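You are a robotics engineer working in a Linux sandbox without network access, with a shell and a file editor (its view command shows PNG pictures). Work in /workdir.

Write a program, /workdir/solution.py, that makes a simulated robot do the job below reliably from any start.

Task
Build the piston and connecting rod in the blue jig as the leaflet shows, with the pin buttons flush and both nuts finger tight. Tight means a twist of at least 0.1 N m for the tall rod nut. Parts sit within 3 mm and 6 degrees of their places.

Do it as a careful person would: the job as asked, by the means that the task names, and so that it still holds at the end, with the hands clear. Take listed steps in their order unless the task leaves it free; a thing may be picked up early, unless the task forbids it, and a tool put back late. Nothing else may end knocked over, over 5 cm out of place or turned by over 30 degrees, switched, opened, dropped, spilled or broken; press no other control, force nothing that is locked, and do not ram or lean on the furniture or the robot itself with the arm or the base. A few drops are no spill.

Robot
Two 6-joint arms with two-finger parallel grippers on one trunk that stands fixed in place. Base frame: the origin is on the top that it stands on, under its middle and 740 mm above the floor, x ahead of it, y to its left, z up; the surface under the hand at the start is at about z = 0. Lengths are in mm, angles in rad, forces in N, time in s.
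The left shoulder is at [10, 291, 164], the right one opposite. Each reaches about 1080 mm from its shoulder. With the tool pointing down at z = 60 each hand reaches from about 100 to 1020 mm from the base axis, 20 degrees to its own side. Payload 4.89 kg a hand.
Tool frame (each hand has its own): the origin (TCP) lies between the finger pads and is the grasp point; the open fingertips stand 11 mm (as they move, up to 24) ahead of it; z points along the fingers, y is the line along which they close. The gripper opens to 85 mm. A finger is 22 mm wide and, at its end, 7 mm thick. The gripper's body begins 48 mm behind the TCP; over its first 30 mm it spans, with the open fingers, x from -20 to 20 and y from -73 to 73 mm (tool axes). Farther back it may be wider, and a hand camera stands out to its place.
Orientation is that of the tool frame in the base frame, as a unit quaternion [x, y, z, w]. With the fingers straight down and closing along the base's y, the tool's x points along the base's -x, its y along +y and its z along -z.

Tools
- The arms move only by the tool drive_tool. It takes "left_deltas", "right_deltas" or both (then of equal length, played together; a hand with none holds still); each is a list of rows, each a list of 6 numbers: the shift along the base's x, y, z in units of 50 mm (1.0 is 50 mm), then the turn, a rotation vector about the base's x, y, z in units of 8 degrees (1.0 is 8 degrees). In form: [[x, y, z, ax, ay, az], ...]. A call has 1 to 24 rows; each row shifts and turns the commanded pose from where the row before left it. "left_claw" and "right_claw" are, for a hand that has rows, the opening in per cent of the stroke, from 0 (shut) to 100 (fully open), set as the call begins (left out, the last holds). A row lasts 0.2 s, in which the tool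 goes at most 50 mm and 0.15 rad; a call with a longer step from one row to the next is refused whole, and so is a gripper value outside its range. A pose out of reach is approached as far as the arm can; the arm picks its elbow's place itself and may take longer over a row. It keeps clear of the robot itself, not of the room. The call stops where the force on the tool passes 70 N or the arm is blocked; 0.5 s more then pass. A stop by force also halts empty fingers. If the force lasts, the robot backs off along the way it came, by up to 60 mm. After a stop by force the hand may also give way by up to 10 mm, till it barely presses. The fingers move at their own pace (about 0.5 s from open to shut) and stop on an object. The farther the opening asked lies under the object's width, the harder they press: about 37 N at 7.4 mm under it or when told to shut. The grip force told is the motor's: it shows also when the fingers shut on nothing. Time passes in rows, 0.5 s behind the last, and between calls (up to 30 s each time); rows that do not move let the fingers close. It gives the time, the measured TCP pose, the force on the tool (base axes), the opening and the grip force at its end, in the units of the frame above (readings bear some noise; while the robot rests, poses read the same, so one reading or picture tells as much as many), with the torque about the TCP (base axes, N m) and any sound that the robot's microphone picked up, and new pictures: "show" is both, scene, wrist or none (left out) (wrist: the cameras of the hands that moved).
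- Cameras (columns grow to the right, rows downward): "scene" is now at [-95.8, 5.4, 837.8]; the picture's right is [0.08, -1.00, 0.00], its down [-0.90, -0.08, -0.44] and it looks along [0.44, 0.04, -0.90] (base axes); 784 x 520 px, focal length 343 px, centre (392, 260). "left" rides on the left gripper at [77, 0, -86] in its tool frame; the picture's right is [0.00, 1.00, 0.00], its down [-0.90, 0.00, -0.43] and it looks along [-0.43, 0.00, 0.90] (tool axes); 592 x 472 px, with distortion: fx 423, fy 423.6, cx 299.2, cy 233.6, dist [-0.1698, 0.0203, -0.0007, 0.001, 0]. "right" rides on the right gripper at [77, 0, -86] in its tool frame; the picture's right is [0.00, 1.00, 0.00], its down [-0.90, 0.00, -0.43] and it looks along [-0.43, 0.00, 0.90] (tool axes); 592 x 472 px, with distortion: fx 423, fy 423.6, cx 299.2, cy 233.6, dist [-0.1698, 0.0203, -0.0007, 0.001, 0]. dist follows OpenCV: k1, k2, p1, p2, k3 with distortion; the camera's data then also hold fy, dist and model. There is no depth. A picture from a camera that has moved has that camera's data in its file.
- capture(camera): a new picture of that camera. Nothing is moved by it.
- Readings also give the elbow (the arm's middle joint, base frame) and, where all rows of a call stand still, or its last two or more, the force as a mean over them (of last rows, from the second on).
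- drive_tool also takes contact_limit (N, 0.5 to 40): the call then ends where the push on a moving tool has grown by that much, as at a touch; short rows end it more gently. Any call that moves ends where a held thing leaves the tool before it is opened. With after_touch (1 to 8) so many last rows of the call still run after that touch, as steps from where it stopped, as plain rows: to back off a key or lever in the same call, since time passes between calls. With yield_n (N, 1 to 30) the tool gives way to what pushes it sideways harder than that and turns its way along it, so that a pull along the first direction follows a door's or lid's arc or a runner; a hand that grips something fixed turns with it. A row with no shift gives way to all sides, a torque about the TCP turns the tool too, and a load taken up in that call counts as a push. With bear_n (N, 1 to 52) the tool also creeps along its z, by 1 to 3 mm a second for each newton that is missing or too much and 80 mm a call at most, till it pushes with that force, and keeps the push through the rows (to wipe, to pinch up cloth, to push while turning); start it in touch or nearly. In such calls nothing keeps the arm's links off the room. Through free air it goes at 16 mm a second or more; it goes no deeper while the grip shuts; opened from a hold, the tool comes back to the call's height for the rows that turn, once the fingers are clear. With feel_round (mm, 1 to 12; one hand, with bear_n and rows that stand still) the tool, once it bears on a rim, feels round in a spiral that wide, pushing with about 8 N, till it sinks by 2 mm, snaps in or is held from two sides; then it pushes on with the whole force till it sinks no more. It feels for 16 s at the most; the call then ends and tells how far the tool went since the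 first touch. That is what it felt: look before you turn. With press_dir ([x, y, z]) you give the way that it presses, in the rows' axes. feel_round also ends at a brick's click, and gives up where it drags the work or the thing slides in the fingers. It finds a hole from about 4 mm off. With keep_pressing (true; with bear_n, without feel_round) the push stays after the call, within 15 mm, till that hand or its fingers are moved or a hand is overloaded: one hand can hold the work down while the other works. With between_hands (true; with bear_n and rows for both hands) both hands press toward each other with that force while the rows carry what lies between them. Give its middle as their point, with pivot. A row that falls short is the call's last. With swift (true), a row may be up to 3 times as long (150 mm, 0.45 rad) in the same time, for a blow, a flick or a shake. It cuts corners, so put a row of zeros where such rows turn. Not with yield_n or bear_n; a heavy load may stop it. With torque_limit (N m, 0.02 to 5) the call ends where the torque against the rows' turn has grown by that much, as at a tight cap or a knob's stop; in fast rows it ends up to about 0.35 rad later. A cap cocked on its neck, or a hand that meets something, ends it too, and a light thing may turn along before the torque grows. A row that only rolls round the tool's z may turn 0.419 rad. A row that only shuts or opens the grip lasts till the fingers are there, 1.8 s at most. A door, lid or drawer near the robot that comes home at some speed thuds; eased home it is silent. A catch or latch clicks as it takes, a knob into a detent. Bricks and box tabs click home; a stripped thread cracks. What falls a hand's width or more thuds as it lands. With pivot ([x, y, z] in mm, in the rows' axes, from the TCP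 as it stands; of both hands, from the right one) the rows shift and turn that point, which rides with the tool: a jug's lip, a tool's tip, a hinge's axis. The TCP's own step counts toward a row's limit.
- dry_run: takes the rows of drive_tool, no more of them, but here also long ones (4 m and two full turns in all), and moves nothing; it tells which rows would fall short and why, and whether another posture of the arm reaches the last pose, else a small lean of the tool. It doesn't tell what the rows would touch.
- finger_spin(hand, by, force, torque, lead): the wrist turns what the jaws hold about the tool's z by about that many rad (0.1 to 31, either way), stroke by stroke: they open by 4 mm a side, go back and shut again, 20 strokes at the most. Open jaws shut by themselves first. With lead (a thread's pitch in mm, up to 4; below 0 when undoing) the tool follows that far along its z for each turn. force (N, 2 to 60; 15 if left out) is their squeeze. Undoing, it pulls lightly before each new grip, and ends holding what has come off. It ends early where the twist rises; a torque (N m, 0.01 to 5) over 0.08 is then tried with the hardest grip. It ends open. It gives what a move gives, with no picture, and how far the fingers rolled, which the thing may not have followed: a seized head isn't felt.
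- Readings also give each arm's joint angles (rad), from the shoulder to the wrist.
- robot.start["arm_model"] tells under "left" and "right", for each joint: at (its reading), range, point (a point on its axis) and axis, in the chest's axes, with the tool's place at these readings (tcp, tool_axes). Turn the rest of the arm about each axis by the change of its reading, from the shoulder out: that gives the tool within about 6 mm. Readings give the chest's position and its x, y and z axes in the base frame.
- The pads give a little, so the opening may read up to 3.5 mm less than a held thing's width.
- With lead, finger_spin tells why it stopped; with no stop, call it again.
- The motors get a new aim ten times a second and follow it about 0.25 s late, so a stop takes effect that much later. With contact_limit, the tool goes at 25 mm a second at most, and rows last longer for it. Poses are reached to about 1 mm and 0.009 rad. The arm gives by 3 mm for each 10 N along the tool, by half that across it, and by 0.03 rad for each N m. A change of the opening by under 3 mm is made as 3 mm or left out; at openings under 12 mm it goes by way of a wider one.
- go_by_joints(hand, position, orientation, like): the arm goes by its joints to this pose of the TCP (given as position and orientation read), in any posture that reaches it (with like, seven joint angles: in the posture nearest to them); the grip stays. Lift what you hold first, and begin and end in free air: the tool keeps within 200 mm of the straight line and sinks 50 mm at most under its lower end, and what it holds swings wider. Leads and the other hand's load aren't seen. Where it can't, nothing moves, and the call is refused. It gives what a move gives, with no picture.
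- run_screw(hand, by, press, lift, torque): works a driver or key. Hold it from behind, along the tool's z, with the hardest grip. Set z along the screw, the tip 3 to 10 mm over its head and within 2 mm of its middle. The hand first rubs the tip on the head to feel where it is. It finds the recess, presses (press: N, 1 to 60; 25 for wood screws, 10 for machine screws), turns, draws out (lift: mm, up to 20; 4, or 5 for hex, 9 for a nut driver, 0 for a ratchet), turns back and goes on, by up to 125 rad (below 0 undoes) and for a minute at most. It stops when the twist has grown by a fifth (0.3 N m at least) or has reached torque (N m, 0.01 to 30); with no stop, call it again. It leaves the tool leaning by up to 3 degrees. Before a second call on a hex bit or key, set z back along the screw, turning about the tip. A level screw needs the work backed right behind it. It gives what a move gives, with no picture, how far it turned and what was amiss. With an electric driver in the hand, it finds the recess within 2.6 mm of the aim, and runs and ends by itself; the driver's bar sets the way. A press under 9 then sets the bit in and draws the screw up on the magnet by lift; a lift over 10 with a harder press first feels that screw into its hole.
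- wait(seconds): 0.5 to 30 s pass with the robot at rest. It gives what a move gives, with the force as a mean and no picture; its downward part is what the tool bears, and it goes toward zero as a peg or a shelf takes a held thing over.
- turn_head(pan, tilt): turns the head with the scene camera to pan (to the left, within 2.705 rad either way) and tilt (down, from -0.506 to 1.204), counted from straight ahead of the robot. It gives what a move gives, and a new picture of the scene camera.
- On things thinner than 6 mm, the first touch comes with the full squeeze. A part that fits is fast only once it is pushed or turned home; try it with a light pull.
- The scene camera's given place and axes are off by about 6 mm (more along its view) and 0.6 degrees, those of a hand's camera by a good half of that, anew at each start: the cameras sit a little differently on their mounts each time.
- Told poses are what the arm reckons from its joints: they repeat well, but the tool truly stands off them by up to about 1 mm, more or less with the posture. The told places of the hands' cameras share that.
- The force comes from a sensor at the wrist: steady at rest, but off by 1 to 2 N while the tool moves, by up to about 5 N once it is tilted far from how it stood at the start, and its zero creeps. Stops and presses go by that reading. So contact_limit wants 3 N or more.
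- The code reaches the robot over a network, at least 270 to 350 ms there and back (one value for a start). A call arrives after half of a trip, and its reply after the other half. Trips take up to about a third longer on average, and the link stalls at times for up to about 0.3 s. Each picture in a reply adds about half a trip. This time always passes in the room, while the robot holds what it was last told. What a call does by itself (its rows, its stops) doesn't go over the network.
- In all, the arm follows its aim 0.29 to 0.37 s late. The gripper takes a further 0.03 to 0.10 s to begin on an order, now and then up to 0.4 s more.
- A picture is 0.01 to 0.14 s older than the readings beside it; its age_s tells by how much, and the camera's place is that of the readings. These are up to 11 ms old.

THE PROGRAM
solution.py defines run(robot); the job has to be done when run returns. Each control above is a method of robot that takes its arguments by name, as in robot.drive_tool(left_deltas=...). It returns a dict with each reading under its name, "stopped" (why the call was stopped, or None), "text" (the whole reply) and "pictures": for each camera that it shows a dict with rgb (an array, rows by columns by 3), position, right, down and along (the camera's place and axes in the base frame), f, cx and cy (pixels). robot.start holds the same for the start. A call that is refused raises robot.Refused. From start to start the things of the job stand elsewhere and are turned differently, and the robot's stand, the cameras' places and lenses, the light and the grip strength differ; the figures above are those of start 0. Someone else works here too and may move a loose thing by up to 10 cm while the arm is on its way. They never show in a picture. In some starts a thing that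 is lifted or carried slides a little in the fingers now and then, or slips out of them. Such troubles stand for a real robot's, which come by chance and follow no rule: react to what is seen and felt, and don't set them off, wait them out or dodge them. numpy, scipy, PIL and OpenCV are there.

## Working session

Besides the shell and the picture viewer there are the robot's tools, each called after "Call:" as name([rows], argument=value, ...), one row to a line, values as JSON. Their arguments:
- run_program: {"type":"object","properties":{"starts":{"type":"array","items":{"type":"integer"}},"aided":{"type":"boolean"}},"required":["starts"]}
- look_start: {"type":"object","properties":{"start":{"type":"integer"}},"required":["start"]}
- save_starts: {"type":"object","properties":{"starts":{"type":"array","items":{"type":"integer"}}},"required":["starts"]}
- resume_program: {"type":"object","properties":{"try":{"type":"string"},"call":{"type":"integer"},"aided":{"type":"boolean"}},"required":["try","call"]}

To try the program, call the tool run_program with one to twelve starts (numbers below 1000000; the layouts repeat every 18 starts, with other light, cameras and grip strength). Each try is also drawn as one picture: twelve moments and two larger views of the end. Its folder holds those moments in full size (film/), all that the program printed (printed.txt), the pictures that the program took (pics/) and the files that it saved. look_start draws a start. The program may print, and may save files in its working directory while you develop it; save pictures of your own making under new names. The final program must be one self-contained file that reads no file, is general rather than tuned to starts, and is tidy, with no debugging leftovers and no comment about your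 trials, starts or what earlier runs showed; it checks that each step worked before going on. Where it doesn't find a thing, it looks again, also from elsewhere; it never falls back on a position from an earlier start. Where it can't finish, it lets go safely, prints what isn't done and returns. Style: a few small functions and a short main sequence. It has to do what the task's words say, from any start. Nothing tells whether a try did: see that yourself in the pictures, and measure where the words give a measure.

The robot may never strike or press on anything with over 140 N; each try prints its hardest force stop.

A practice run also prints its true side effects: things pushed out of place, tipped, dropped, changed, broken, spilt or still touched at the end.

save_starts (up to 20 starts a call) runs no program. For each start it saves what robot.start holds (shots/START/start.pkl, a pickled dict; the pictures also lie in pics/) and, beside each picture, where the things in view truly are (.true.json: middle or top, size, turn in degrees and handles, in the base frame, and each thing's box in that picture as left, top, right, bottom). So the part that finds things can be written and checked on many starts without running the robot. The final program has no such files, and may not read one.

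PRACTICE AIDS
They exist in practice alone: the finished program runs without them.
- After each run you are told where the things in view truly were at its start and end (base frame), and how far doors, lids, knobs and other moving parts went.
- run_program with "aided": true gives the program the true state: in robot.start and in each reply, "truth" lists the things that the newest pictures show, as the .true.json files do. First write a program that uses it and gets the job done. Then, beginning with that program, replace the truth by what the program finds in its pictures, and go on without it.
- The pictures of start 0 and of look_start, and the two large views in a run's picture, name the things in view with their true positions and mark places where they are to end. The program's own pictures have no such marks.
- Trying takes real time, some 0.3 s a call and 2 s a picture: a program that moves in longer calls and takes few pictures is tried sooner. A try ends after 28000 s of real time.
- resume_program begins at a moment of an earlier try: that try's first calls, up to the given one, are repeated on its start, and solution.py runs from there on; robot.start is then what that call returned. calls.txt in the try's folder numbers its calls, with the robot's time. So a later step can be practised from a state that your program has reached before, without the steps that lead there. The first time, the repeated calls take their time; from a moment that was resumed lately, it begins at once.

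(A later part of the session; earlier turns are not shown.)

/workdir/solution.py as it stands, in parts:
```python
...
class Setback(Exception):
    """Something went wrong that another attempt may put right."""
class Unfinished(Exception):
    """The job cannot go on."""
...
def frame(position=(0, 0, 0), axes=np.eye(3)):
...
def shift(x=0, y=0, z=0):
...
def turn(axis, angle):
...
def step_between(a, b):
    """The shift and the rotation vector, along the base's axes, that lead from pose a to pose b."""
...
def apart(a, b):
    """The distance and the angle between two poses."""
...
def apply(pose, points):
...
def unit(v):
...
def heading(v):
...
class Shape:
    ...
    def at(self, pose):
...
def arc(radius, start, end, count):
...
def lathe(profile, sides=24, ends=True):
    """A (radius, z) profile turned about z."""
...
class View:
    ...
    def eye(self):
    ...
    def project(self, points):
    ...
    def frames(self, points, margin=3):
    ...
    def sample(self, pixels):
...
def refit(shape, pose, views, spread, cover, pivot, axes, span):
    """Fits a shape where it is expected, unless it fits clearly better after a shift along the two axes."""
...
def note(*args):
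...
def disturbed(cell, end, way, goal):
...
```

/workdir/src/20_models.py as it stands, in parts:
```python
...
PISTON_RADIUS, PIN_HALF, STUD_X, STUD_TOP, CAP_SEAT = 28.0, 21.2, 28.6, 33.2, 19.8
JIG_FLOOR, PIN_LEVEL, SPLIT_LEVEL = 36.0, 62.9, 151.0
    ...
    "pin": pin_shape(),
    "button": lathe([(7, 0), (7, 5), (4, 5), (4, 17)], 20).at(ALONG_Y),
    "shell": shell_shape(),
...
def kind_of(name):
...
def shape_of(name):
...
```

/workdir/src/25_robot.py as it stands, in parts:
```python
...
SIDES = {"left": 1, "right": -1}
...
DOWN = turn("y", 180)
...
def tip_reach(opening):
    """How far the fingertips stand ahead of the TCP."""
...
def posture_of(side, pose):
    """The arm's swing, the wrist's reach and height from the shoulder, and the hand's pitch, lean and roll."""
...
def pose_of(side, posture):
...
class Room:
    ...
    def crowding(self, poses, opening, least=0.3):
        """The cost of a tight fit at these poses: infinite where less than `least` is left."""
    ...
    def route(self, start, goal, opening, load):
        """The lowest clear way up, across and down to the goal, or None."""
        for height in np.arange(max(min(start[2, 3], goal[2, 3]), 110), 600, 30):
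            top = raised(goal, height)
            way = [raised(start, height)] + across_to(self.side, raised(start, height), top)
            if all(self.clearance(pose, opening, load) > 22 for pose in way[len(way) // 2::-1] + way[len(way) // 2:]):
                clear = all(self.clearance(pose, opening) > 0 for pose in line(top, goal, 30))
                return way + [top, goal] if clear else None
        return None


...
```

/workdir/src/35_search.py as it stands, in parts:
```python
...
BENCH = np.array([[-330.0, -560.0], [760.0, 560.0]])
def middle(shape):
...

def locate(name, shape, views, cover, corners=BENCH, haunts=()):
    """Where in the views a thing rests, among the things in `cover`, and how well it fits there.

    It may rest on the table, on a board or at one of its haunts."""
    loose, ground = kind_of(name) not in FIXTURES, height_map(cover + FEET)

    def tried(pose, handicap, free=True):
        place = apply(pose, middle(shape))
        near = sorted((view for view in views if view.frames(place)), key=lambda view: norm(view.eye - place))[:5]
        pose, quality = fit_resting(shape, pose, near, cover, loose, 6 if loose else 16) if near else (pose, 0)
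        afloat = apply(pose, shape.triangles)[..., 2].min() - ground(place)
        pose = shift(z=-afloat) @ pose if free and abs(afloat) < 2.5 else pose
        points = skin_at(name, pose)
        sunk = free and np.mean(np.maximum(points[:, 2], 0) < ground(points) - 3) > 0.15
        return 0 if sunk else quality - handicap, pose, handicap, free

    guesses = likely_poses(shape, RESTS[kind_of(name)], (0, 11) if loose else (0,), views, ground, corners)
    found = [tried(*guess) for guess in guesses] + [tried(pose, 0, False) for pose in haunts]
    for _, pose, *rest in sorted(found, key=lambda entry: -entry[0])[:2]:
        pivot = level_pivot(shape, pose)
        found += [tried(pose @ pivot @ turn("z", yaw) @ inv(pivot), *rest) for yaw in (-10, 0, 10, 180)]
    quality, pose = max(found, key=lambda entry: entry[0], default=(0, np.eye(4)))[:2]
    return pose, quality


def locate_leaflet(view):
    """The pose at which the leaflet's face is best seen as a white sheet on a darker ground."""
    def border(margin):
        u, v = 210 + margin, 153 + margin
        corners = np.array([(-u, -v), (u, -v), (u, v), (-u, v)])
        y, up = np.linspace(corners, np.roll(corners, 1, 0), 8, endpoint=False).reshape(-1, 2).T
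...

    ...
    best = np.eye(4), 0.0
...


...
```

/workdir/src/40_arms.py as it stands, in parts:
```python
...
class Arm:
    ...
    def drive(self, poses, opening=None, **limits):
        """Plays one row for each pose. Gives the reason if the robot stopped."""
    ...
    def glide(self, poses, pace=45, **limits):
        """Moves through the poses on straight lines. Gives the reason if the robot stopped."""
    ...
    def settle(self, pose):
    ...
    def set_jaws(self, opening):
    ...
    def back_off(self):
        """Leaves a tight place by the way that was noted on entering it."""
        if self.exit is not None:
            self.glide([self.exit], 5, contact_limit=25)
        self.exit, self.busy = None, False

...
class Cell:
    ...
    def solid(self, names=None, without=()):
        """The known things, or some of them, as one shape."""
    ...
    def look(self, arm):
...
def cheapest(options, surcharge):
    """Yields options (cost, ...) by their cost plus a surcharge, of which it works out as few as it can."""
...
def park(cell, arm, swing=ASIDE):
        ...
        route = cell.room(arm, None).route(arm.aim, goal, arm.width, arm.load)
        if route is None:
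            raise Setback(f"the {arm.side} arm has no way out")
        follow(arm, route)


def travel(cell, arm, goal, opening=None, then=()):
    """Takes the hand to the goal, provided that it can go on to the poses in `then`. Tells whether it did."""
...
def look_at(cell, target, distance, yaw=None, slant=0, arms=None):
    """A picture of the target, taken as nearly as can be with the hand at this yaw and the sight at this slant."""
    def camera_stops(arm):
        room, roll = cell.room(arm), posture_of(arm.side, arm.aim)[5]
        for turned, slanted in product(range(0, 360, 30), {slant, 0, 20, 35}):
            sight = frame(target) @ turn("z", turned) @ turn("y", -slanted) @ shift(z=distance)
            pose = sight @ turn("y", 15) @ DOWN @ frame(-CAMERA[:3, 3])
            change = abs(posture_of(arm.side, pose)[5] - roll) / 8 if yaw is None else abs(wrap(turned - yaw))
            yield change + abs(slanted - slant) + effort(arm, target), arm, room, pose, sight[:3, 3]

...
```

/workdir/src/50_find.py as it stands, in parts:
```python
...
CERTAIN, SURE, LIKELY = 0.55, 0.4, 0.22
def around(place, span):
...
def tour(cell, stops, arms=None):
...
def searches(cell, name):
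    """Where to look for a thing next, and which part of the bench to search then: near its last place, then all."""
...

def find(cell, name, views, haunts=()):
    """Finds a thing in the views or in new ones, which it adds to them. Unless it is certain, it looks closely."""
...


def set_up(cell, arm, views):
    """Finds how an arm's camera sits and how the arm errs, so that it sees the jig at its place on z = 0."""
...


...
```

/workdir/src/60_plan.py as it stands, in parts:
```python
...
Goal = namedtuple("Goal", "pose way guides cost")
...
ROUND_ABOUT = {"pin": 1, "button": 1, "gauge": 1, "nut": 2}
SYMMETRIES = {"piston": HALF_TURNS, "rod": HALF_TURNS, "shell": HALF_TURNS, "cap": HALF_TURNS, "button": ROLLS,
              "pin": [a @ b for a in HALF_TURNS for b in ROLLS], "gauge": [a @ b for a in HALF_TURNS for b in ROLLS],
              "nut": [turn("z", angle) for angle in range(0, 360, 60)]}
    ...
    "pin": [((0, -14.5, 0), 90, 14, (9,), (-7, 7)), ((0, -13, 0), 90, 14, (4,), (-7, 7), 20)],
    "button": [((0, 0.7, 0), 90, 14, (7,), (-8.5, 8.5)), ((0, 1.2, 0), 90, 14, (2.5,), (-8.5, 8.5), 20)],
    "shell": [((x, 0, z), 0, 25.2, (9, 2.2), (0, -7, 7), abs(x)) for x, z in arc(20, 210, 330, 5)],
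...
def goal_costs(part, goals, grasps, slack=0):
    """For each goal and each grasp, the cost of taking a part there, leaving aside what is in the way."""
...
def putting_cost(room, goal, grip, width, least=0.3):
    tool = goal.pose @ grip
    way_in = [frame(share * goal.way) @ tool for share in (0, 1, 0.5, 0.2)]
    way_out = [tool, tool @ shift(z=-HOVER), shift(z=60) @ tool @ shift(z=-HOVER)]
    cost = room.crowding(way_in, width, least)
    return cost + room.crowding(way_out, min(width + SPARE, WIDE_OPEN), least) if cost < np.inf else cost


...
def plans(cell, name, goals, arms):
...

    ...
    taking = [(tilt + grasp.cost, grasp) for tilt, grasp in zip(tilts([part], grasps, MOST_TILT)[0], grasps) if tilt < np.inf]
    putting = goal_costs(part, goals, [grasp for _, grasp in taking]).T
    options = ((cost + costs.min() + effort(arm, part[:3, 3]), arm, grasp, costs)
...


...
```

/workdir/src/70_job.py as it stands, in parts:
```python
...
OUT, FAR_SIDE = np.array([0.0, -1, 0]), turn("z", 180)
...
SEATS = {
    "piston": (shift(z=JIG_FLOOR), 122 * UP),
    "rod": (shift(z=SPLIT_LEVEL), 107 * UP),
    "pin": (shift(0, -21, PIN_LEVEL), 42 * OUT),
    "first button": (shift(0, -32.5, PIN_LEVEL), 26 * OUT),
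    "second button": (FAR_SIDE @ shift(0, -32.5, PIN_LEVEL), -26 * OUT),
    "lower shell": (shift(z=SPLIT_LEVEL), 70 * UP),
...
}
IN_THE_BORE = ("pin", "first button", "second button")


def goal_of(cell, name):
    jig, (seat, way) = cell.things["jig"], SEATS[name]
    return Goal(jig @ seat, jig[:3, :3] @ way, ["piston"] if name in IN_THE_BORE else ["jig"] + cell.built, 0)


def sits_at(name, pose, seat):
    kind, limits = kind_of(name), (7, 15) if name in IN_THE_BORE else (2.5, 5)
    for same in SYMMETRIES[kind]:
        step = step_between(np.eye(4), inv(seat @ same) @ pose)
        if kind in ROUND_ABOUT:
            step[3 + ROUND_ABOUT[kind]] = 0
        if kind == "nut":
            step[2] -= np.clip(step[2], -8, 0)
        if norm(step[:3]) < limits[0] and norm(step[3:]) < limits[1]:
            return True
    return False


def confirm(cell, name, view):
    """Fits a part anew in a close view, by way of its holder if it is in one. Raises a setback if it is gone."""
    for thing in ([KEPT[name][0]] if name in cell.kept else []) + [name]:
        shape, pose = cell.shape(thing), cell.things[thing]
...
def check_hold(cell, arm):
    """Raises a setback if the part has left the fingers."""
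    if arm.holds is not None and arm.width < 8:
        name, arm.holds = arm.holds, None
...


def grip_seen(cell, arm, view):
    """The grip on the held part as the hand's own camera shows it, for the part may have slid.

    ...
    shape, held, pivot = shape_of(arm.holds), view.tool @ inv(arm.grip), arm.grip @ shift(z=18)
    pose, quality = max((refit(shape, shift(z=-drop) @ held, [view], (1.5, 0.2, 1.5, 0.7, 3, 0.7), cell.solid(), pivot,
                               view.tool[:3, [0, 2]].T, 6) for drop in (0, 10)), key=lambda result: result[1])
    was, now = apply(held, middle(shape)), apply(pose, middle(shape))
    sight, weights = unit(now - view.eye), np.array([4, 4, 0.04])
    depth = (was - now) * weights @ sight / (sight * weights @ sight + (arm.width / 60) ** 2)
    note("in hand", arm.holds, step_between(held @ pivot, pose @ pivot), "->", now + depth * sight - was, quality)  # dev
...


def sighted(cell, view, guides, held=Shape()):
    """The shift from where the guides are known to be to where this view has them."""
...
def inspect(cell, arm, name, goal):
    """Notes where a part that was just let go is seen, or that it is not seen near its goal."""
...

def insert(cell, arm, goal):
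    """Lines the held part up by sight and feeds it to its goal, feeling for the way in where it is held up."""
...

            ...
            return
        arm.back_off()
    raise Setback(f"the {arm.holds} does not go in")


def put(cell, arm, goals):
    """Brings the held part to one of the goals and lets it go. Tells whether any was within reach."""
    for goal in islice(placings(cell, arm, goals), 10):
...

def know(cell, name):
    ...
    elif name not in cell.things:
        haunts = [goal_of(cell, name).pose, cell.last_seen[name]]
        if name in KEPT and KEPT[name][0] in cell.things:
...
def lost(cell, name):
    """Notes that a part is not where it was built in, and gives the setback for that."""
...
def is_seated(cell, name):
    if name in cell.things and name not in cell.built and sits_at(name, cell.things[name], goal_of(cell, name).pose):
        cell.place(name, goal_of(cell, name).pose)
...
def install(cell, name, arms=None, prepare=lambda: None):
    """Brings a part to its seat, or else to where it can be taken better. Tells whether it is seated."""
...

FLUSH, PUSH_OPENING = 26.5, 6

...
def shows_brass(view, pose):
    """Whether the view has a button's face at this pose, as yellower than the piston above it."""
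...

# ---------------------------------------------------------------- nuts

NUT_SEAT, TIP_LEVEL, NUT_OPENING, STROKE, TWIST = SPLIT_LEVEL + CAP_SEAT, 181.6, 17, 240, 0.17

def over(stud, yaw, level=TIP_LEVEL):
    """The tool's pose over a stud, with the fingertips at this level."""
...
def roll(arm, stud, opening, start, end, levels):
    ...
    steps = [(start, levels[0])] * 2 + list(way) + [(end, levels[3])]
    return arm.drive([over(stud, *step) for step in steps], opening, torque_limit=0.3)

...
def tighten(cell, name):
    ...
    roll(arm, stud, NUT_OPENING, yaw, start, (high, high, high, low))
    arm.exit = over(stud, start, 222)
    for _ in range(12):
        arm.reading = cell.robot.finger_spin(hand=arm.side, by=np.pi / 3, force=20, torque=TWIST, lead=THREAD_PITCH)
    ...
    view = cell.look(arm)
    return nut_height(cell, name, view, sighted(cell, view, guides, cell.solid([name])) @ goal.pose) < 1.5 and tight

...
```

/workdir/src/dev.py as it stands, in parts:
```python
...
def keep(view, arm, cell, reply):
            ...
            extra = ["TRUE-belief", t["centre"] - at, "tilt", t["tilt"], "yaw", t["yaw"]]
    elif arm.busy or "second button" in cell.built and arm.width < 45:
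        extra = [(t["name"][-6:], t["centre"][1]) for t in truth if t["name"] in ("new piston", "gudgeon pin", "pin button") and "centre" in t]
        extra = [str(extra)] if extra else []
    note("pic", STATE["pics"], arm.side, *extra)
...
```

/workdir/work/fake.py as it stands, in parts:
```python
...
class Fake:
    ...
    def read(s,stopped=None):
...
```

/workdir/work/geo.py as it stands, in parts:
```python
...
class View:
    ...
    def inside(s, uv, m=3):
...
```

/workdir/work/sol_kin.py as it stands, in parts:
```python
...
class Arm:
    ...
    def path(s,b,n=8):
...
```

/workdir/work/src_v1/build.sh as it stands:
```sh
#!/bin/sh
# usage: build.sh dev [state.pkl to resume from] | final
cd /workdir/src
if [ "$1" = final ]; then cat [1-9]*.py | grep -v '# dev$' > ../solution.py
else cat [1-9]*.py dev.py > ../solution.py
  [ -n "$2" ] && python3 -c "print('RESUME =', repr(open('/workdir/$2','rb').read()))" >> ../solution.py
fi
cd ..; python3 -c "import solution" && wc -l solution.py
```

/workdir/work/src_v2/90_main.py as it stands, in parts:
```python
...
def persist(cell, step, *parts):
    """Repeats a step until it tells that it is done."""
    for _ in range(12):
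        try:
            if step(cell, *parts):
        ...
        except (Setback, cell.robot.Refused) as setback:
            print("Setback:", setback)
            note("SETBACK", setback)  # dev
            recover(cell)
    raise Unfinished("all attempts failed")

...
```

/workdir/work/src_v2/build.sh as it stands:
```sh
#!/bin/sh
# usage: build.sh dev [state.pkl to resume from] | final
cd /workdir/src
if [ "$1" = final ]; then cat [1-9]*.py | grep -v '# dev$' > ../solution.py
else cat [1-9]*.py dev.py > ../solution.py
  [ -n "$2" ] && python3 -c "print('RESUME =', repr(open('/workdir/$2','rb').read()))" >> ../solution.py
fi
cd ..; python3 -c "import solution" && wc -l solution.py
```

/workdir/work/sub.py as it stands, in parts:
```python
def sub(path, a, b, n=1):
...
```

```bash
cd /workdir; awk '/===== second nut/,0' runs/020_start20/log.txt | cut -c1-220 | head -24; echo; tail -22 runs/020_start20/moves.txt | cut -c1-260; echo; grep -n "nut" runs/020_start19/log.txt | cut -c1-150 | head -30
```

```text
 926.5 ===== second nut cpu 212.43 MB 533 20:10
 946.4 take second nut left [7.0 -0.0 32.0 | -180.0 0.0 0.0] 27 17.50 (0.00 0.00)
 946.4 pic 58 left [('piston', 69.0), ('on pin', 69.0), ('button', 50.0)]
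 946.4 confirm second nut [-0.1 -0.9 0.0 | -0.0 0.0 -2.6] 0.81
 961.3 pic 59 left TRUE-belief (-1.8 -0.78 -0.55) tilt 0 yaw 120.00
 961.3 in hand second nut (-0.18 0.12 0.30 -0.27 -0.41 -0.00) -> (0.00 0.01 0.15) 0.76
 961.3 sighted jig [0.4 -0.0 0.0 | -0.0 0.0 -0.1] 0.68
 969.5 insert second nut -0.11 (1.6 0.70 1.0)
 973.9 pic 60 left [('piston', 69.0), ('on pin', 70.0), ('button', 50.0), ('button', 89.0)]
 973.9 sighted jig [0.2 -0.2 -0.1 | -0.0 0.0 -0.1] 0.66
 973.9 inspect second nut [-0.3 -0.4 0.2 | -0.1 0.4 0.2] 0.86
 984.0 pic 61 left [('piston', 69.0), ('on pin', 70.0), ('button', 50.0)]
 984.0 sighted jig [0.1 0.3 -0.1 | 0.0 -0.0 -0.0] 0.74
 984.0 nut height [-0.1 0.1 8.8 | 0.0 0.0 29.2] 0.86
1056.1 SETBACK the second nut binds
1061.8 SETBACK the left arm has no way out
1061.8 SETBACK the left arm has no way out
1061.8 SETBACK the left arm has no way out
1061.8 SETBACK the left arm has no way out
1061.8 SETBACK the left arm has no way out
1061.8 SETBACK the left arm has no way out
1061.8 SETBACK the left arm has no way out
1061.8 SETBACK the left arm has no way out
1061.8 SETBACK the left arm has no way out

 973.9 left n9 [145.1 74.2 249.8 | -46.6 -173.7 -0.2] miss (-0.56 0.70 -0.30 0.00 0.00 0.00) F (1.7 1.1 -0.10) w 20.4 {'contact_limit': 25} 
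 979.3 left n1 [145.0 74.2 249.7 | -46.6 -173.7 -0.2] miss (-0.66 0.70 -0.40 0.00 0.00 0.00) F (1.1 1.3 0.10) w 24.4  
 984.0 left n18 [150.0 70.4 246.8 | 126.9 -127.2 0.2] miss (0.11 -0.03 0.33 -0.32 0.16 -0.24) F (0.40 1.7 0.20) w 24.4  
 988.7 left n1 [150.0 70.4 246.8 | 126.9 -127.2 0.2] miss (0.05 -0.02 0.16 -0.16 0.08 -0.12) F (0.70 0.80 0.20) w 18.4  
 991.4 left n8 [150.5 70.5 206.6 | 127.5 -127.1 0.2] miss (0.50 -0.28 -0.31 -0.08 -0.08 0.13) F (0.80 1.5 0.20) w 18.4 {'contact_limit': 9} 
 995.7 left n15 [150.9 70.5 206.0 | -173.7 -46.8 -0.2] miss (0.90 -0.28 -0.07 0.14 -0.08 0.10) F (1.0 1.1 0.50) w 12.8 {'torque_limit': 0.3} 
1000.0 left n15 [150.6 70.6 206.7 | 127.5 -127.1 0.2] miss (0.60 -0.18 -0.21 -0.08 -0.08 0.13) F (0.90 1.0 0.60) w 17.2 {'torque_limit': 0.3} 
1004.4 left n15 [151.0 70.4 205.9 | -173.8 -46.0 -0.2] miss (1.0 -0.38 -0.17 0.25 -0.05 -0.37) F (1.2 1.2 3.7) w 12.8 {'torque_limit': 0.3} 
1008.6 left n15 [150.9 70.8 206.2 | 127.4 -127.0 0.0] miss (0.90 0.02 -0.71 -0.08 0.08 0.13) F (1.0 1.3 0.70) w 17.2 {'torque_limit': 0.3} 
1012.9 left n15 [150.8 70.4 205.4 | -173.7 -46.6 -0.2] miss (0.80 -0.38 -0.67 0.14 -0.08 -0.01) F (0.90 1.7 0.60) w 12.8 {'torque_limit': 0.3} 
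1017.2 left n15 [150.8 70.4 206.1 | -127.4 127.0 -0.2] miss (0.80 -0.38 -0.81 -0.00 -0.16 0.13) F (0.80 1.0 0.60) w 17.2 {'torque_limit': 0.3} 
1021.5 left n15 [151.1 70.5 205.4 | -173.7 -46.2 -0.4] miss (1.1 -0.28 -0.67 0.28 -0.16 -0.23) F (4.3 2.0 3.1) w 12.8 {'torque_limit': 0.3} 
1026.0 left n15 [150.5 70.4 205.2 | -127.4 127.0 -0.4] miss (0.50 -0.38 -1.7 -0.08 -0.24 0.13) F (1.4 0.50 0.50) w 17.2 {'torque_limit': 0.3} 
1030.3 left n15 [151.2 70.4 204.4 | -173.6 -46.6 -0.2] miss (1.2 -0.38 -1.7 0.25 -0.05 -0.01) F (3.5 1.5 0.50) w 12.8 {'torque_limit': 0.3} 
1034.6 left n15 [150.9 70.5 205.1 | 127.2 -127.2 0.2] miss (0.90 -0.28 -1.8 -0.16 0.00 -0.03) F (1.0 0.90 0.40) w 17.2 {'torque_limit': 0.3} 
1038.8 left n15 [151.0 70.6 204.6 | 173.8 47.0 0.4] miss (1.0 -0.18 -1.5 0.06 -0.22 0.24) F (1.6 1.0 0.60) w 12.8 {'torque_limit': 0.3} 
1042.9 left n15 [150.7 70.5 205.0 | -127.4 127.0 -0.2] miss (0.70 -0.28 -1.9 -0.00 -0.16 0.13) F (1.0 0.90 0.60) w 17.2 {'torque_limit': 0.3} 
1047.7 left n15 [151.0 70.6 204.4 | 173.9 46.3 0.5] miss (1.0 -0.18 -1.7 0.09 -0.33 -0.23) F (4.4 2.3 0.30) w 12.8 {'torque_limit': 0.3} 
1052.2 left n15 [150.3 70.2 204.8 | 127.4 -127.0 0.2] miss (0.30 -0.58 -2.1 -0.16 0.00 0.13) F (0.90 1.4 1.6) w 17.2 {'torque_limit': 0.3} 
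1056.1 left n15 [151.0 70.5 204.4 | 150.4 98.5 0.7] miss (1.0 -0.28 -1.7 -0.11 -0.51 36.4) F (0.70 0.00 1.5) w 12.8 {'torque_limit': 0.3} stopped in row 15 (left hand): the torque grew by the amount asked; the commanded pose is now the measured one
1057.5 left n1 [150.0 70.8 204.2 | 148.7 101.2 0.7] miss (-1.0 0.30 -0.20 0.09 0.06 2.1) F (-2.6 1.1 1.2) w 16.3  
1061.8 left n20 [150.0 69.9 235.5 | -163.0 75.6 -0.4] miss (0.00 -0.88 -11.0 0.08 -0.41 40.2) F (1.0 1.2 -0.30) w 17.2 {'contact_limit': 25} 

26: 120.2 locate first nut [300.2 3.4 0.0 | 0.0 -0.0 -178.3] 0.91
27: 120.2 locate second nut [84.5 -10.8 8.6 | 76.3 73.3 63.7] 0.51
28: 120.2 closely second nut [0.0 0.0 0.0 | 0.0 0.0 0.0] 0
29: 120.2 locate second nut [84.5 -10.8 8.6 | 76.3 73.3 63.7] 0.51
30: 120.2 closely second nut [0.0 0.0 0.0 | 0.0 0.0 0.0] 0
39: 201.4 locate second nut [84.5 -10.8 8.6 | 76.3 73.3 63.7] 0.51
40: 201.4 closely second nut [0.0 0.0 0.0 | 0.0 0.0 0.0] 0
41: 201.4 locate second nut [84.5 -10.8 8.6 | 76.3 73.3 63.7] 0.51
42: 201.4 closely second nut [0.0 0.0 0.0 | 0.0 0.0 0.0] 0
50: 262.4 locate second nut [84.5 -10.8 8.6 | 76.3 73.3 63.7] 0.51
51: 262.4 closely second nut [0.0 0.0 0.0 | 0.0 0.0 0.0] 0
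52: 262.4 locate second nut [84.5 -10.8 8.6 | 76.3 73.3 63.7] 0.51
53: 262.4 closely second nut [0.0 0.0 0.0 | 0.0 0.0 0.0] 0
54: 262.4 UNFINISHED the second nut was not found
```

```bash
cd /workdir; grep -h -E "nut height|spin|=====.*nut" runs/020_start26/log.txt runs/020_start20/log.txt | cut -c1-210; awk '$1>690 && $1<800' runs/020_start26/moves.txt | cut -c1-150 | awk 'NR%2==1' | head -14
```

```text
 631.6 ===== first nut cpu 177.45 MB 491 20:01
 692.9 nut height [0.1 0.3 8.8 | -0.0 0.0 29.5] 0.82
 791.9 spin [-0.3 0.0 27.4 | -0.0 0.9 -173.6] 4]; fingers rolled: 0.314; strokes: 2; stopped: the twist at the wrist rose to the torque asked for
 809.0 nut height [0.0 0.2 1.2 | -0.0 -0.0 6.6] 0.78
 809.0 ===== second nut cpu 199.75 MB 552 20:06
 872.1 nut height [-0.1 0.1 8.9 | -0.0 0.0 31.6] 0.80
 970.6 spin [-0.3 0.6 27.8 | -0.2 0.5 -173.9] 4]; fingers rolled: 0.314; strokes: 2; stopped: the twist at the wrist rose to the torque asked for
 987.9 nut height [0.1 -0.2 0.6 | 0.0 0.0 6.4] 0.81
 739.8 ===== first nut cpu 187.59 MB 452 20:05
 808.9 nut height [-0.1 0.1 8.8 | 0.0 -0.0 31.0] 0.86
 909.4 spin [0.3 -0.6 25.3 | -0.2 -0.1 8.4] 5]; fingers rolled: 0.314; strokes: 2; stopped: the twist at the wrist rose to the torque asked for
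 926.5 nut height [-0.1 -0.1 0.8 | 0.0 -0.0 13.3] 0.77
 926.5 ===== second nut cpu 212.43 MB 533 20:10
 984.0 nut height [-0.1 0.1 8.8 | 0.0 0.0 29.2] 0.86
 691.6 right n24 [191.8 31.1 246.3 | -173.8 46.4 0.2] miss (-0.01 -0.25 -0.17 0.14 0.08 0.10) F (-0.90 -0.40 0.50) w 24.3  
 697.9 right n1 [191.8 32.2 246.1 | -173.7 46.6 0.2] miss (0.01 0.49 -0.37 0.14 0.08 0.07) F (-0.30 -0.20 0.40) w 24.3  
 700.4 right n1 [191.8 31.2 247.0 | 173.5 -46.5 -0.2] miss (0.01 -0.51 0.53 -0.30 0.20 0.07) F (-0.70 -0.10 -0.30) w 24.3  
 704.6 right n8 [191.9 31.5 206.6 | -173.7 46.6 0.2] miss (0.11 -0.21 -0.30 0.14 0.08 0.07) F (0.10 -0.40 0.40) w 18.4 {'contact_limit': 9} 
 713.0 right n15 [191.7 31.3 206.1 | 173.8 -46.8 0.4] miss (-0.09 -0.41 -0.80 -0.06 -0.22 -0.04) F (-0.40 -0.30 0.60) w 17.3 {'torque_limit': 0.3} 
 721.4 right n15 [191.7 31.1 206.4 | -173.6 46.7 -0.0] miss (-0.09 -0.61 -0.50 0.22 -0.06 -0.04) F (-0.60 -0.20 -0.10) w 17.3 {'torque_limit': 0.3} 
 729.8 right n15 [191.6 31.2 205.7 | -173.6 47.0 -0.2] miss (-0.19 -0.51 -1.2 0.08 -0.14 -0.18) F (-0.60 -0.30 0.50) w 17.3 {'torque_limit': 0.3} 
 738.4 right n15 [192.0 31.4 205.3 | 173.6 -47.1 0.2] miss (0.21 -0.31 -1.6 -0.14 -0.08 -0.29) F (-0.50 0.40 0.80) w 17.3 {'torque_limit': 0.3} 
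 747.0 right n15 [191.9 31.4 205.0 | -173.7 46.8 -0.0] miss (0.11 -0.31 -1.9 0.11 -0.03 -0.04) F (-0.10 -0.10 0.40) w 17.3 {'torque_limit': 0.3} 
 755.2 right n15 [191.9 31.1 204.5 | 173.8 -46.8 0.2] miss (0.11 -0.61 -2.4 -0.03 -0.11 -0.07) F (-0.60 -0.40 0.50) w 17.3 {'torque_limit': 0.3} 
 763.7 right n15 [192.0 31.1 204.5 | -173.7 46.8 -0.0] miss (0.21 -0.61 -2.4 0.11 -0.03 -0.04) F (-0.10 0.10 0.50) w 17.3 {'torque_limit': 0.3} 
 772.5 right n15 [191.9 31.0 204.3 | -173.6 46.7 -0.2] miss (0.11 -0.71 -2.6 0.19 -0.17 -0.04) F (-0.70 -0.20 0.70) w 17.3 {'torque_limit': 0.3} 
 780.8 right n15 [191.9 31.0 203.7 | 173.6 -46.8 0.0] miss (0.11 -0.71 -3.2 -0.22 0.06 -0.07) F (-0.60 0.00 0.30) w 17.3 {'torque_limit': 0.3} 
 788.9 right n15 [191.9 32.3 206.5 | -173.6 47.0 -0.2] miss (0.11 0.59 -0.40 0.08 -0.14 -0.18) F (-0.50 0.60 0.70) w 16.7 {'torque_limit': 0.3} 
```

```bash
cd /workdir; cp -r src work/src_v3; cat work/sub.py; cat work/fake.py; cat work/t_seq.py
```

```text
def sub(path, a, b, n=1):
    path='/workdir/src/'+path if not path.startswith(('/','work')) else path
    s=open(path).read(); assert s.count(a)>=1, (path,a); assert n==0 or s.count(a)==n,(path,a,s.count(a)); open(path,'w').write(s.replace(a,b))
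"""kinematic dry run of the planner: fake.py layouts..."""
import sys,pickle,time,os,numpy as np
sys.path.insert(0,'/workdir'); import solution as S
from numpy.linalg import inv
from scipy.spatial.transform import Rotation
class Fake:
    class Refused(Exception): pass
    def __init__(s):
        s.pose={k:S.pose_of(k,(-30,330,600,0,0,0)) for k in S.SIDES}; s.w={k:85 for k in S.SIDES}; s.t=0; s.start=s.read(); s.next_width=0
    def read(s,stopped=None):
        r=dict(t=s.t,stopped=stopped,text='')
        for k in S.SIDES: r.update({k+'_position':s.pose[k][:3,3].copy(),k+'_orientation':Rotation.from_matrix(s.pose[k][:3,:3]).as_quat(),k+'_width':s.w[k],k+'_force':[0,0,0]})
        return r
    def drive_tool(s,**a):
        for k in S.SIDES:
            rows=a.get(k+'_deltas',[]); assert len(rows)<=24
            for row in rows:
                st=np.array(row)*S.ROW_UNITS
                assert np.linalg.norm(st[:3])<=50.01 and (np.linalg.norm(st[3:])<8.6 or np.linalg.norm(st[3:5])<0.5 and abs(st[5])<24),st
                s.pose[k]=S.stepped(s.pose[k],st); s.t+=0.2
            if k+'_claw' in a: s.w[k]=a[k+'_claw']*.85 or s.next_width
        s.t+=1; return s.read()
    def dry_run(s,**a): return {'every row is in reach':1}
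    def finger_spin(s,**a): return s.read('rose to the torque')
LOG=[]
S.note=lambda *a: LOG.append(a); S.watch=S.checkpoint=lambda *a:None
for i in map(int,sys.argv[1:]):
    robot=Fake(); things=pickle.load(open(f'/workdir/work/things{i}.pkl','rb')); LOG.clear()
    if (inv(things['jig'])@things['pin board'])[1,3]>0: things['jig']=things['jig']@S.turn('z',180)
    def survey(cell):
        for n,p in things.items(): cell.place(n,p)
        return True
    S.survey=survey
    class V: tool=np.eye(4)
    S.Cell.look=lambda s,arm: V
    def confirm(cell,name,view): robot.next_width=[l for l in LOG if l[0]=='take'][-1][-2].width if 0 else S._w
    S.confirm=confirm
    old=getattr(S,'_plans',None) or S.plans; S._plans=old
    def plans(*a):
        for p in old(*a): S._w=p[1].width; yield p
    S.plans=plans
    S.grip_seen=lambda cell,arm,view: arm.grip
    S.sighted=lambda *a: np.eye(4)
    S.inspect=lambda cell,arm,name,goal: cell.place(name,goal.pose)
    S.shows_brass=lambda *a: True
    h=[0]
    def nut_height(*a): h[0]+=1; return 7.5*(h[0]%2)
    S.nut_height=nut_height
    S.find=lambda cell,name,*a: cell.place(name,cell.last_seen[name])
    t=time.process_time(); S.run(robot)
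    out=[]
    for l in LOG:
        if l[0]=='take':
            kind=S.kind_of(l[1]); out.append('%s:%s c%d t%s'%(l[1].replace('first ','1').replace('second ','2')[:6],l[2][0],l[5],'/'.join('%.0f'%x for x in l[6])))
        if l[0] in('SETBACK','UNFINISHED'): out.append(str(l[1]))
    print(i,'cpu %.0f sim %.0f'%(time.process_time()-t,robot.t),' '.join(out),flush=True)
import sys; a=sys.argv[1:]; sys.path.insert(0,'/workdir/work')
from t_plan import *
cell=setup(int(a[0]),a[1]); name=a[1]; goal=S.goal_of(cell,name)
for k in range(5):
    t=time.time(); p=next(S.plans(cell,name,[goal],cell.arms),None); done=p is not None
    p=p or next(S.plans(cell,name,S.spare_goals(cell,name,goal),cell.arms),None)
    if not p: print('none'); break
    print(p[0].side,p[1][1:],S.tilts([cell.things[name],p[2].pose],[p[1]],180).ravel().round(),S.fmt(p[2].pose),round(p[2].cost),round(time.time()-t))
    if done: break
    cell.place(name,p[2].pose)
    if len(a)>2 and k==0: explain(cell,name,[g for g in S.spare_goals(cell,name,goal) if g.cost<150],cell.arms[0],8)
```

```bash
cd /workdir; cat > /tmp/p.py <<'EOF'
import sys; sys.path.insert(0,'/workdir/work')
from sub import sub
import re
sub('20_models.py','lathe([(7, 0), (7, 5), (4, 5), (4, 17)], 20)','lathe([(7, 0), (7, 4.7), (4.2, 4.7), (3.4, 16.4)], 20)')
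# --- search
sub('35_search.py','''def locate(name, shape, views, cover, corners=BENCH, haunts=()):
    """Where in the views a thing rests, among the things in `cover`, and how well it fits there.

    It may rest on the table, on a board or at one of its haunts."""''','''def locate(name, shape, views, cover, corners=BENCH, haunts=(), refuted=()):
    """Where in the views a thing rests, among the things in `cover`, and how well it fits there.

    It may rest on the table, on a board or at one of its haunts, but not at a refuted place."""''')
sub('35_search.py','''        return 0 if sunk else quality - handicap, pose, handicap, free''','''        return 0 if sunk or any(norm(place - other) < 10 for other in refuted) else quality - handicap, pose, handicap, free''')
sub('35_search.py','''def locate_leaflet(view):''','''def shows_brass(view, button):
    """Whether a close view is yellow where it should have a button's face."""
    face = apply(button, np.mgrid[-3:4, 0:1, -3:4].reshape(3, -1).T)
    red, green, blue = view.sample(view.project(face)[None])[0].T + 4
    note("brass", np.median(np.minimum(red, green) * green / (red * blue)))  # dev
    return view.frames(face).all() and np.median(np.minimum(red, green) * green / (red * blue)) > 1.4


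def locate_leaflet(view):''')
s=open('/workdir/src/50_find.py').read()
a,b=s.index('def find(cell'),s.index('def set_up(')
s=s[:a]+'''def look_closely(cell, name, pose, views, haunts):
    """Locates a thing anew about a pose, in close views, which it adds to the others."""
    shape = cell.shape(name)
    place, distance = apply(pose, middle(shape)), 200 + np.ptp(shape.triangles, axis=(0, 1)).max()
    close = [view for yaw in (-60, 60) for view in look_at(cell, place, distance, yaw, 20)]
    views += close
    haunts = [haunt for haunt in haunts if apart(haunt, pose)[0] < 25]
    pose, quality = locate(name, shape, close, cell.solid(), around(place, 20), haunts)
    note("closely", name, pose, quality)  # dev
    return pose, quality * (kind_of(name) != "button" or any(shows_brass(view, pose) for view in close))


def find(cell, name, views, haunts=()):
    """Finds a thing in the views or in new ones, which it adds to them. Unless it is certain, it looks closely."""
    shape = cell.shape(name)
    for stops, corners in chain([((), BENCH)] if views else [], searches(cell, name)):
        views += tour(cell, stops)
        refuted = []
        for _ in range(3):
            pose, quality = locate(name, shape, views, cell.solid(), corners, haunts, refuted)
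            note("locate", name, pose, quality)  # dev
            if quality < LIKELY:
                break
            if quality < CERTAIN or len(stops):
                refuted.append(apply(pose, middle(shape)))
                pose, quality = look_closely(cell, name, pose, views, haunts)
            if quality > SURE:
                return cell.place(name, pose)
    raise Unfinished(f"the {name} was not found")


'''+s[b:]
open('/workdir/src/50_find.py','w').write(s)
# --- arms
sub('40_arms.py','''        for turned, slanted in product(range(0, 360, 30), {slant, 0, 20, 35}):
            sight = frame(target) @ turn("z", turned) @ turn("y", -slanted) @ shift(z=distance)''','''        for turned, slanted, farther in product(range(0, 360, 30), {slant, 0, 20, 35}, (0, 100)):
            sight = frame(target) @ turn("z", turned) @ turn("y", -slanted) @ shift(z=distance + farther)''')
sub('40_arms.py','yield change + abs(slanted - slant) + effort','yield change + abs(slanted - slant) + farther / 2 + effort')
sub('40_arms.py','''        if route is None:
            raise Setback(f"the {arm.side} arm has no way out")''','''        if route is None:
            arm.glide([shift(z=20) @ arm.aim], contact_limit=15)
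            raise Setback(f"the {arm.side} arm has no way out")''')
sub('40_arms.py','''            self.glide([self.exit], 5, contact_limit=25)''','''            self.glide([frame(self.exit[:3, 3], self.aim[:3, :3])], 5, contact_limit=25)''')
sub('25_robot.py','''        """The lowest clear way up, across and down to the goal, or None."""
''','''        """The lowest clear way up, across and down to the goal, or None."""
        roll = posture_of(self.side, start)[5]
        start = start @ turn("z", SIDES[self.side] * (roll - np.clip(roll, -170, 170)))
''')
# --- plan
sub('60_plan.py','''((0, 1.2, 0), 90, 14, (2.5,), (-8.5, 8.5), 20)],''','''((0, 1.2, 0), 90, 14, (2.5,), (-8.5, 8.5), 20),
               ((0, 13, 0), 90, 7.6, (2,), (-7, 0, 7), 60)],''')
sub('60_plan.py','''    putting = goal_costs(part, goals, [grasp for _, grasp in taking]).T''','''    putting = goal_costs(part, goals, [grasp for _, grasp in taking]).T if taking else []''')
sub('60_plan.py','''    tool = goal.pose @ grip
    way_in =''','''    """The cost of a tight fit at a goal, and of a camera that looks against the way in."""
    tool = goal.pose @ grip
    way_in =''')
sub('60_plan.py','''    cost = room.crowding(way_in, width, least)
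''','''    cost = room.crowding(way_in, width, least) + 30 * max(-tool[:2, 0] @ unit(goal.way)[:2], 0)
''')
# --- job
s=open('/workdir/src/70_job.py').read()
def between(s,a,b,new):
    i,j=s.index(a),s.index(b); assert i<j; return s[:i]+new+s[j:]
s=between(s,'IN_THE_BORE = (','def confirm(','''IN_THE_BORE = ("pin", "first button", "second button")
# How much farther along that way a part sits than where it is let go, at the least and at the most.
FARTHER = {"pin": (0, 26), "button": (6, 7), "nut": (0, 8)}
PECKS = [(0, 0)] + arc(1.5, 90, 390, 6) + arc(3, 90, 360, 4)


def goal_of(cell, name):
    jig, (seat, way) = cell.things["jig"], SEATS[name]
    return Goal(jig @ seat, jig[:3, :3] @ way, ["piston"] if name in IN_THE_BORE else ["jig"] + cell.built, 0)


def sits_at(name, pose, goal):
    kind, way, limits = kind_of(name), unit(goal.way), (4, 12) if name in IN_THE_BORE else (2.5, 5)
    seat = frame(way * -np.clip((goal.pose - pose)[:3, 3] @ way, *FARTHER.get(kind, (0, 0)))) @ goal.pose
    for same in SYMMETRIES[kind]:
        step = step_between(np.eye(4), inv(seat @ same) @ pose)
        if kind in ROUND_ABOUT:
            step[3 + ROUND_ABOUT[kind]] = 0
        if norm(step[:3]) < limits[0] and norm(step[3:]) < limits[1]:
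            return True
    return False


''')
s=s.replace('arm.width < 8:','arm.width < 5:')
s=between(s,'    pose, quality = max((refit(shape, shift(z=-drop)','    was, now =','''    here, lower = (refit(shape, shift(z=-drop) @ held, [view], (1.5, 0.2, 1.5, 0.7, 3, 0.7), cell.solid(), pivot,
                         view.tool[:3, [0, 2]].T, 6) for drop in (0, 10))
    pose, quality = lower if lower[1] > here[1] + 0.07 else here
''')
s=s.replace('(arm.width / 60) ** 2)','(arm.width / 60) ** 4)')
s=between(s,'def insert(','def put(','''def feed(arm, end, way):
    """Feeds the held part against `way` till it stops, trying a little to each side where that is short of the end."""
    side = unit(np.cross(way, (0.01, 0.02, 1)))
    for aside in np.array(PECKS) @ (side, np.cross(side, way)):
        start = frame(aside + way * ((arm.aim - end)[:3, 3] @ way)) @ end
        arm.glide([start, frame(aside - 8 * way) @ end], 2 + 2 * way[2], contact_limit=7)
        note("feed", arm.holds, aside, (arm.pose - end)[:3, 3] @ way, arm.reading[arm.side + "_force"])  # dev
        if (arm.pose - end)[:3, 3] @ way < 2 or arm.width < 5:
            return True
        arm.glide([frame(3 * way) @ arm.aim])
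    return False


def insert(cell, arm, goal):
    """Lines the held part up by sight and brings it to its goal."""
    for _ in range(2):
        check_hold(cell, arm)
        view = cell.look(arm)
        arm.grip = grip_seen(cell, arm, view)
        if putting_cost(cell.room(arm, None), goal, arm.grip, arm.width, -1.5) == np.inf:
            raise Setback(f"the {arm.holds} has slid too far in the fingers")
        end = sighted(cell, view, goal.guides, shape_of(arm.holds).at(view.tool @ inv(arm.grip))) @ goal.pose @ arm.grip
        end = disturbed(cell, end, unit(goal.way), goal)  # dev
        arm.exit = frame(goal.way) @ end
        arm.settle(arm.exit)
        if not goal.guides:
            arm.glide([shift(z=-10) @ end], 4, contact_limit=7)
        if not goal.guides or feed(arm, end, unit(goal.way)):
            return check_hold(cell, arm)
        arm.back_off()
    raise Setback(f"the {arm.holds} does not go in")


''')
s=s.replace('''    arm.back_off()
    inspect(cell, arm, name, goal)
''','''    arm.back_off()
    if goal.guides == ["piston"]:
        cell.place(name, frame(-6 * unit(goal.way)) @ goal.pose)
    else:
        inspect(cell, arm, name, goal)
''')
s=s.replace('haunts = [goal_of(cell, name).pose, cell.last_seen[name]]','haunts = [cell.last_seen[name]]')
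s=s.replace('sits_at(name, cell.things[name], goal_of(cell, name).pose)','sits_at(name, cell.things[name], goal_of(cell, name))')
s=between(s,'FLUSH, PUSH_OPENING =','# ---------------------------------------------------------------- nuts','''FLUSH, BUTTONS = 26.5, {-1: "first button", 1: "second button"}


def arm_beside(cell, side):
    """The arm on the jig's near side (-1), where the pin board is, or on its far side (1)."""
    return cell.arms[int(cell.things["jig"][1, 1] * side < 0)]


def mouth(cell, side):
    """The pose of a button that sits flush on this side."""
    return cell.things["jig"] @ turn("z", 90 + 90 * side) @ shift(0, -FLUSH, PIN_LEVEL)


def pushing_poses(opening, offsets, sink):
    """Yields a cost and the tool's pose at the bore's mouth, with the corners of the tips about `sink` inside."""
    for tilt, lean, flip, offset in product((15, 22, 30, 45), (0, -25, 25), (0, 180), offsets):
        corner = turn("y", lean) @ turn("x", 2 * tilt) @ shift(z=-sink) @ turn("x", -tilt) @ shift(offset, 0, -1)
        tool = corner @ turn("z", 90) @ DOWN @ shift(11, 0, -tip_reach(opening)) @ turn("z", flip)
        yield abs(tilt - 30) + abs(lean) + flip / 4, tool


def press(cell, side):
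    """Pushes home what is in the bore on one side. The hand stays there.

    Over a button both fingertips come to rest on the rim; the bare pin is reached with the corner of one."""
    def tool(style, gap):
        return mouth(cell, side) @ shift(y=-gap) @ style

    def tightness(style):
        return 4 * room.crowding([tool(style, gap) for gap in (34, 15, -2)], opening, 1)

    arm, button = arm_beside(cell, side), BUTTONS[side]
    if arm.busy:
        return
    room = cell.room(arm, without=IN_THE_BORE + ("piston",))
    opening, offsets, sink = (6, (0,), 0) if button in cell.built else (22, (-14.7, 14.7), 5.5)
    for _, style in cheapest(pushing_poses(opening, offsets, sink), tightness):
        if travel(cell, arm, tool(style, 34), opening, [tool(style, 0)]):
            break
    else:
        raise Setback(f"the {arm.side} hand cannot reach the bore")
    arm.exit, arm.busy = tool(style, 34), True
    arm.settle(arm.exit)
    arm.glide([tool(style, -3)], 2, contact_limit=7)
    proud = (inv(mouth(cell, side)) @ (tool(style, 0) - arm.pose))[1, 3]
    note("press", side, sink, style, proud, arm.reading[arm.side + "_force"], arm.reading["stopped"] is not None)  # dev
    if proud > 3.5:
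        raise lost(cell, button) if button in cell.built else Setback("the pin stands out of the bore")


def fit_pin(cell):
    if not install(cell, "pin"):
        return False
    press(cell, -1)
    cell.place("pin", cell.things["jig"] @ shift(z=PIN_LEVEL))
    arm_beside(cell, -1).back_off()
    return True


def button_seen(cell, side):
    """Whether a hand that has just pressed sees brass in the bore, from where it is or else from beside the jig."""
    arm, face = arm_beside(cell, side), mouth(cell, side)
    arm.set_jaws(40)
    return shows_brass(cell.look(arm), face) or any(
        shows_brass(view, face) for view in look_at(cell, face[:3, 3], 200, heading(face[:, 1]), 35))


def fit_button(cell, side):
    """The pin slides freely, so one hand holds against it while the other fits the button."""
    if not install(cell, BUTTONS[side], [arm_beside(cell, side)], lambda: press(cell, -side)):
        return False
    press(cell, -side)
    press(cell, side)
    for arm in cell.arms:
        arm.back_off()
    for side, name in BUTTONS.items():
        if name in cell.built:
            cell.place(name, mouth(cell, side))
            if not button_seen(cell, side):
                raise lost(cell, name)
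    return True


def fit_buttons(cell):
    """Fits the buttons that are missing; if none is, it presses both flush again."""
    missing = [side for side, name in BUTTONS.items() if name not in cell.built]
    return all(fit_button(cell, side) for side in missing or [1])


''')
s=s.replace('"first button": (shift(0, -32.5, PIN_LEVEL), 26 * OUT),','"first button": (shift(0, -32.5, PIN_LEVEL + 0.8), 26 * OUT),')
s=s.replace('FAR_SIDE @ shift(0, -32.5, PIN_LEVEL)','FAR_SIDE @ shift(0, -32.5, PIN_LEVEL + 0.8)')
s=s.replace('= SPLIT_LEVEL + CAP_SEAT, 181.6','= 171.7, 181.6').replace('@ goal.pose) < 1.5 and tight','@ goal.pose) < 1.3 and tight')
s=s.replace('''    return arm.drive([over(stud, *step) for step in steps], opening, torque_limit=0.3)''','''    return arm.drive([over(stud, *step) for step in steps], opening, **({} if opening else {"torque_limit": 0.3}))''')
s=s.replace('''    arm.exit = over(stud, start, 222)
''','')
open('/workdir/src/70_job.py','w').write(s)
sub('90_main.py','''    """Repeats a step until it tells that it is done."""
''','''    """Repeats a step until it tells that it is done."""
    trouble = "it would not come right"
''')
sub('90_main.py','''            print("Setback:", setback)
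''','''            trouble = setback
''')
sub('90_main.py','raise Unfinished("all attempts failed")','raise Unfinished(trouble)')
EOF
python3 /tmp/p.py && src/build.sh dev && export OMP_NUM_THREADS=1 OPENBLAS_NUM_THREADS=1 && python3 - <<'EOF'
import solution as S, numpy as np
for c,t in S.pushing_poses(22,(14.7,),5.5):
    if c<16: print(c, S.apply(t,[(-11,11,S.tip_reach(22)),(-11,18.5,S.tip_reach(22)),(-11,-11,S.tip_reach(22)),(11,11,S.tip_reach(22))]).round(1).tolist(), t[:3,2].round(2), t[:3,0].round(2))
for side in S.SIDES:
    p=S.pose_of(side,(0,330,400,0,0,174)); roll=S.posture_of(side,p)[5]
    print(S.posture_of(side,p@S.turn("z", S.SIDES[side]*(roll-np.clip(roll,-170,170)))).round(1))
EOF
```

```text
1895 solution.py
15.0 [[3.7, 3.0, -5.7], [-3.8, 3.0, -5.7], [25.7, 3.0, -5.7], [3.7, -18.2, -11.4]] [ 0.    0.26 -0.97] [-0.   -0.97 -0.26]
8.0 [[3.7, 4.2, -4.9], [-3.8, 4.2, -4.9], [25.7, 4.2, -4.9], [3.7, -16.2, -13.1]] [ 0.    0.37 -0.93] [-0.   -0.93 -0.37]
0.0 [[3.7, 5.3, -3.6], [-3.8, 5.3, -3.6], [25.7, 5.3, -3.6], [3.7, -13.8, -14.6]] [ 0.    0.5  -0.87] [-0.   -0.87 -0.5 ]
15.0 [[3.7, 6.2, -0.7], [-3.8, 6.2, -0.7], [25.7, 6.2, -0.7], [3.7, -9.3, -16.3]] [ 0.    0.71 -0.71] [-0.   -0.71 -0.71]
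[  0. 330. 400.   0.   0. 170.]
[  0. 330. 400.   0.   0. 170.]
```

```bash
cd /workdir; export OMP_NUM_THREADS=1 OPENBLAS_NUM_THREADS=1; python3 - <<'EOF'
import sys; sys.path.insert(0,'/workdir/work')
from sub import sub
sub('dev.py','''    elif arm.busy or "second button" in cell.built and arm.width < 45:
        extra = [(t["name"][-6:], t["centre"][1]) for t in truth if t["name"] in ("new piston", "gudgeon pin", "pin button") and "centre" in t]
        extra = [str(extra)] if extra else []''','''    elif "pin" in cell.built and 38 < arm.width < 42:
        J = inv(cell.things["jig"])
        extra = ["%s %.0f t%d" % (t["name"][-6:], apply(J, t["centre"])[1], t["tilt"]) for t in truth if t["name"] in ("new piston", "gudgeon pin", "pin button") and "centre" in t]''')
EOF
src/build.sh dev; (python3 work/fake.py 0 2 > work/a.txt 2>&1 &) ; python3 work/fake.py 5 1 > work/b.txt 2>&1; cat work/a.txt work/b.txt
```

```text
1895 solution.py
0 cpu 89 sim 609 piston:l c0 t0/0 rod:l c0 t0/0 pin:l c7 t0/0 1butto:l c8 t4/30 2butto:r c8 t4/0 lower :r c24 t0/0 gauge:r c0 t0/0 upper :r c20 t0/0 cap:r c25 t15/15 1nut:r c17 t15/15 2nut:r c17 t0/0
2 cpu 73 sim 631 piston:r c0 t0/0 rod:r c0 t0/0 pin:r c7 t0/0 1butto:r c8 t30/0 2butto:l c8 t4/0 lower :l c24 t15/15 gauge:l c0 t15/15 upper :l c20 t15/15 cap:l c18 t15/15 1nut:l c17 t0/0 2nut:l c7 t0/0
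5 cpu 81 sim 656 piston:r c0 t0/0 rod:r c0 t0/0 pin:r c7 t0/0 1butto:l c8 t30/30 2butto:r c8 t30/0 lower :r c24 t0/0 gauge:r c0 t0/0 upper :r c20 t0/0 cap:r c20 t0/0 cap:r c24 t45/45 cap:r c0 t0/0 1nut:r c17 t30/30 2nut:r c17 t0/0
1 cpu 93 sim 697 piston:r c0 t0/0 rod:r c0 t0/0 pin:r c7 t30/0 1butto:l c28 t11/29 1butto:r c28 t1/15 2butto:l c8 t4/0 lower :l c24 t15/15 gauge:l c0 t0/0 upper :l c20 t15/15 cap:l c0 t0/0 1nut:l c17 t0/0 2nut:l c153 t18/18 2nut:l c73 t53/45 2nut:l c17 t0/0
```

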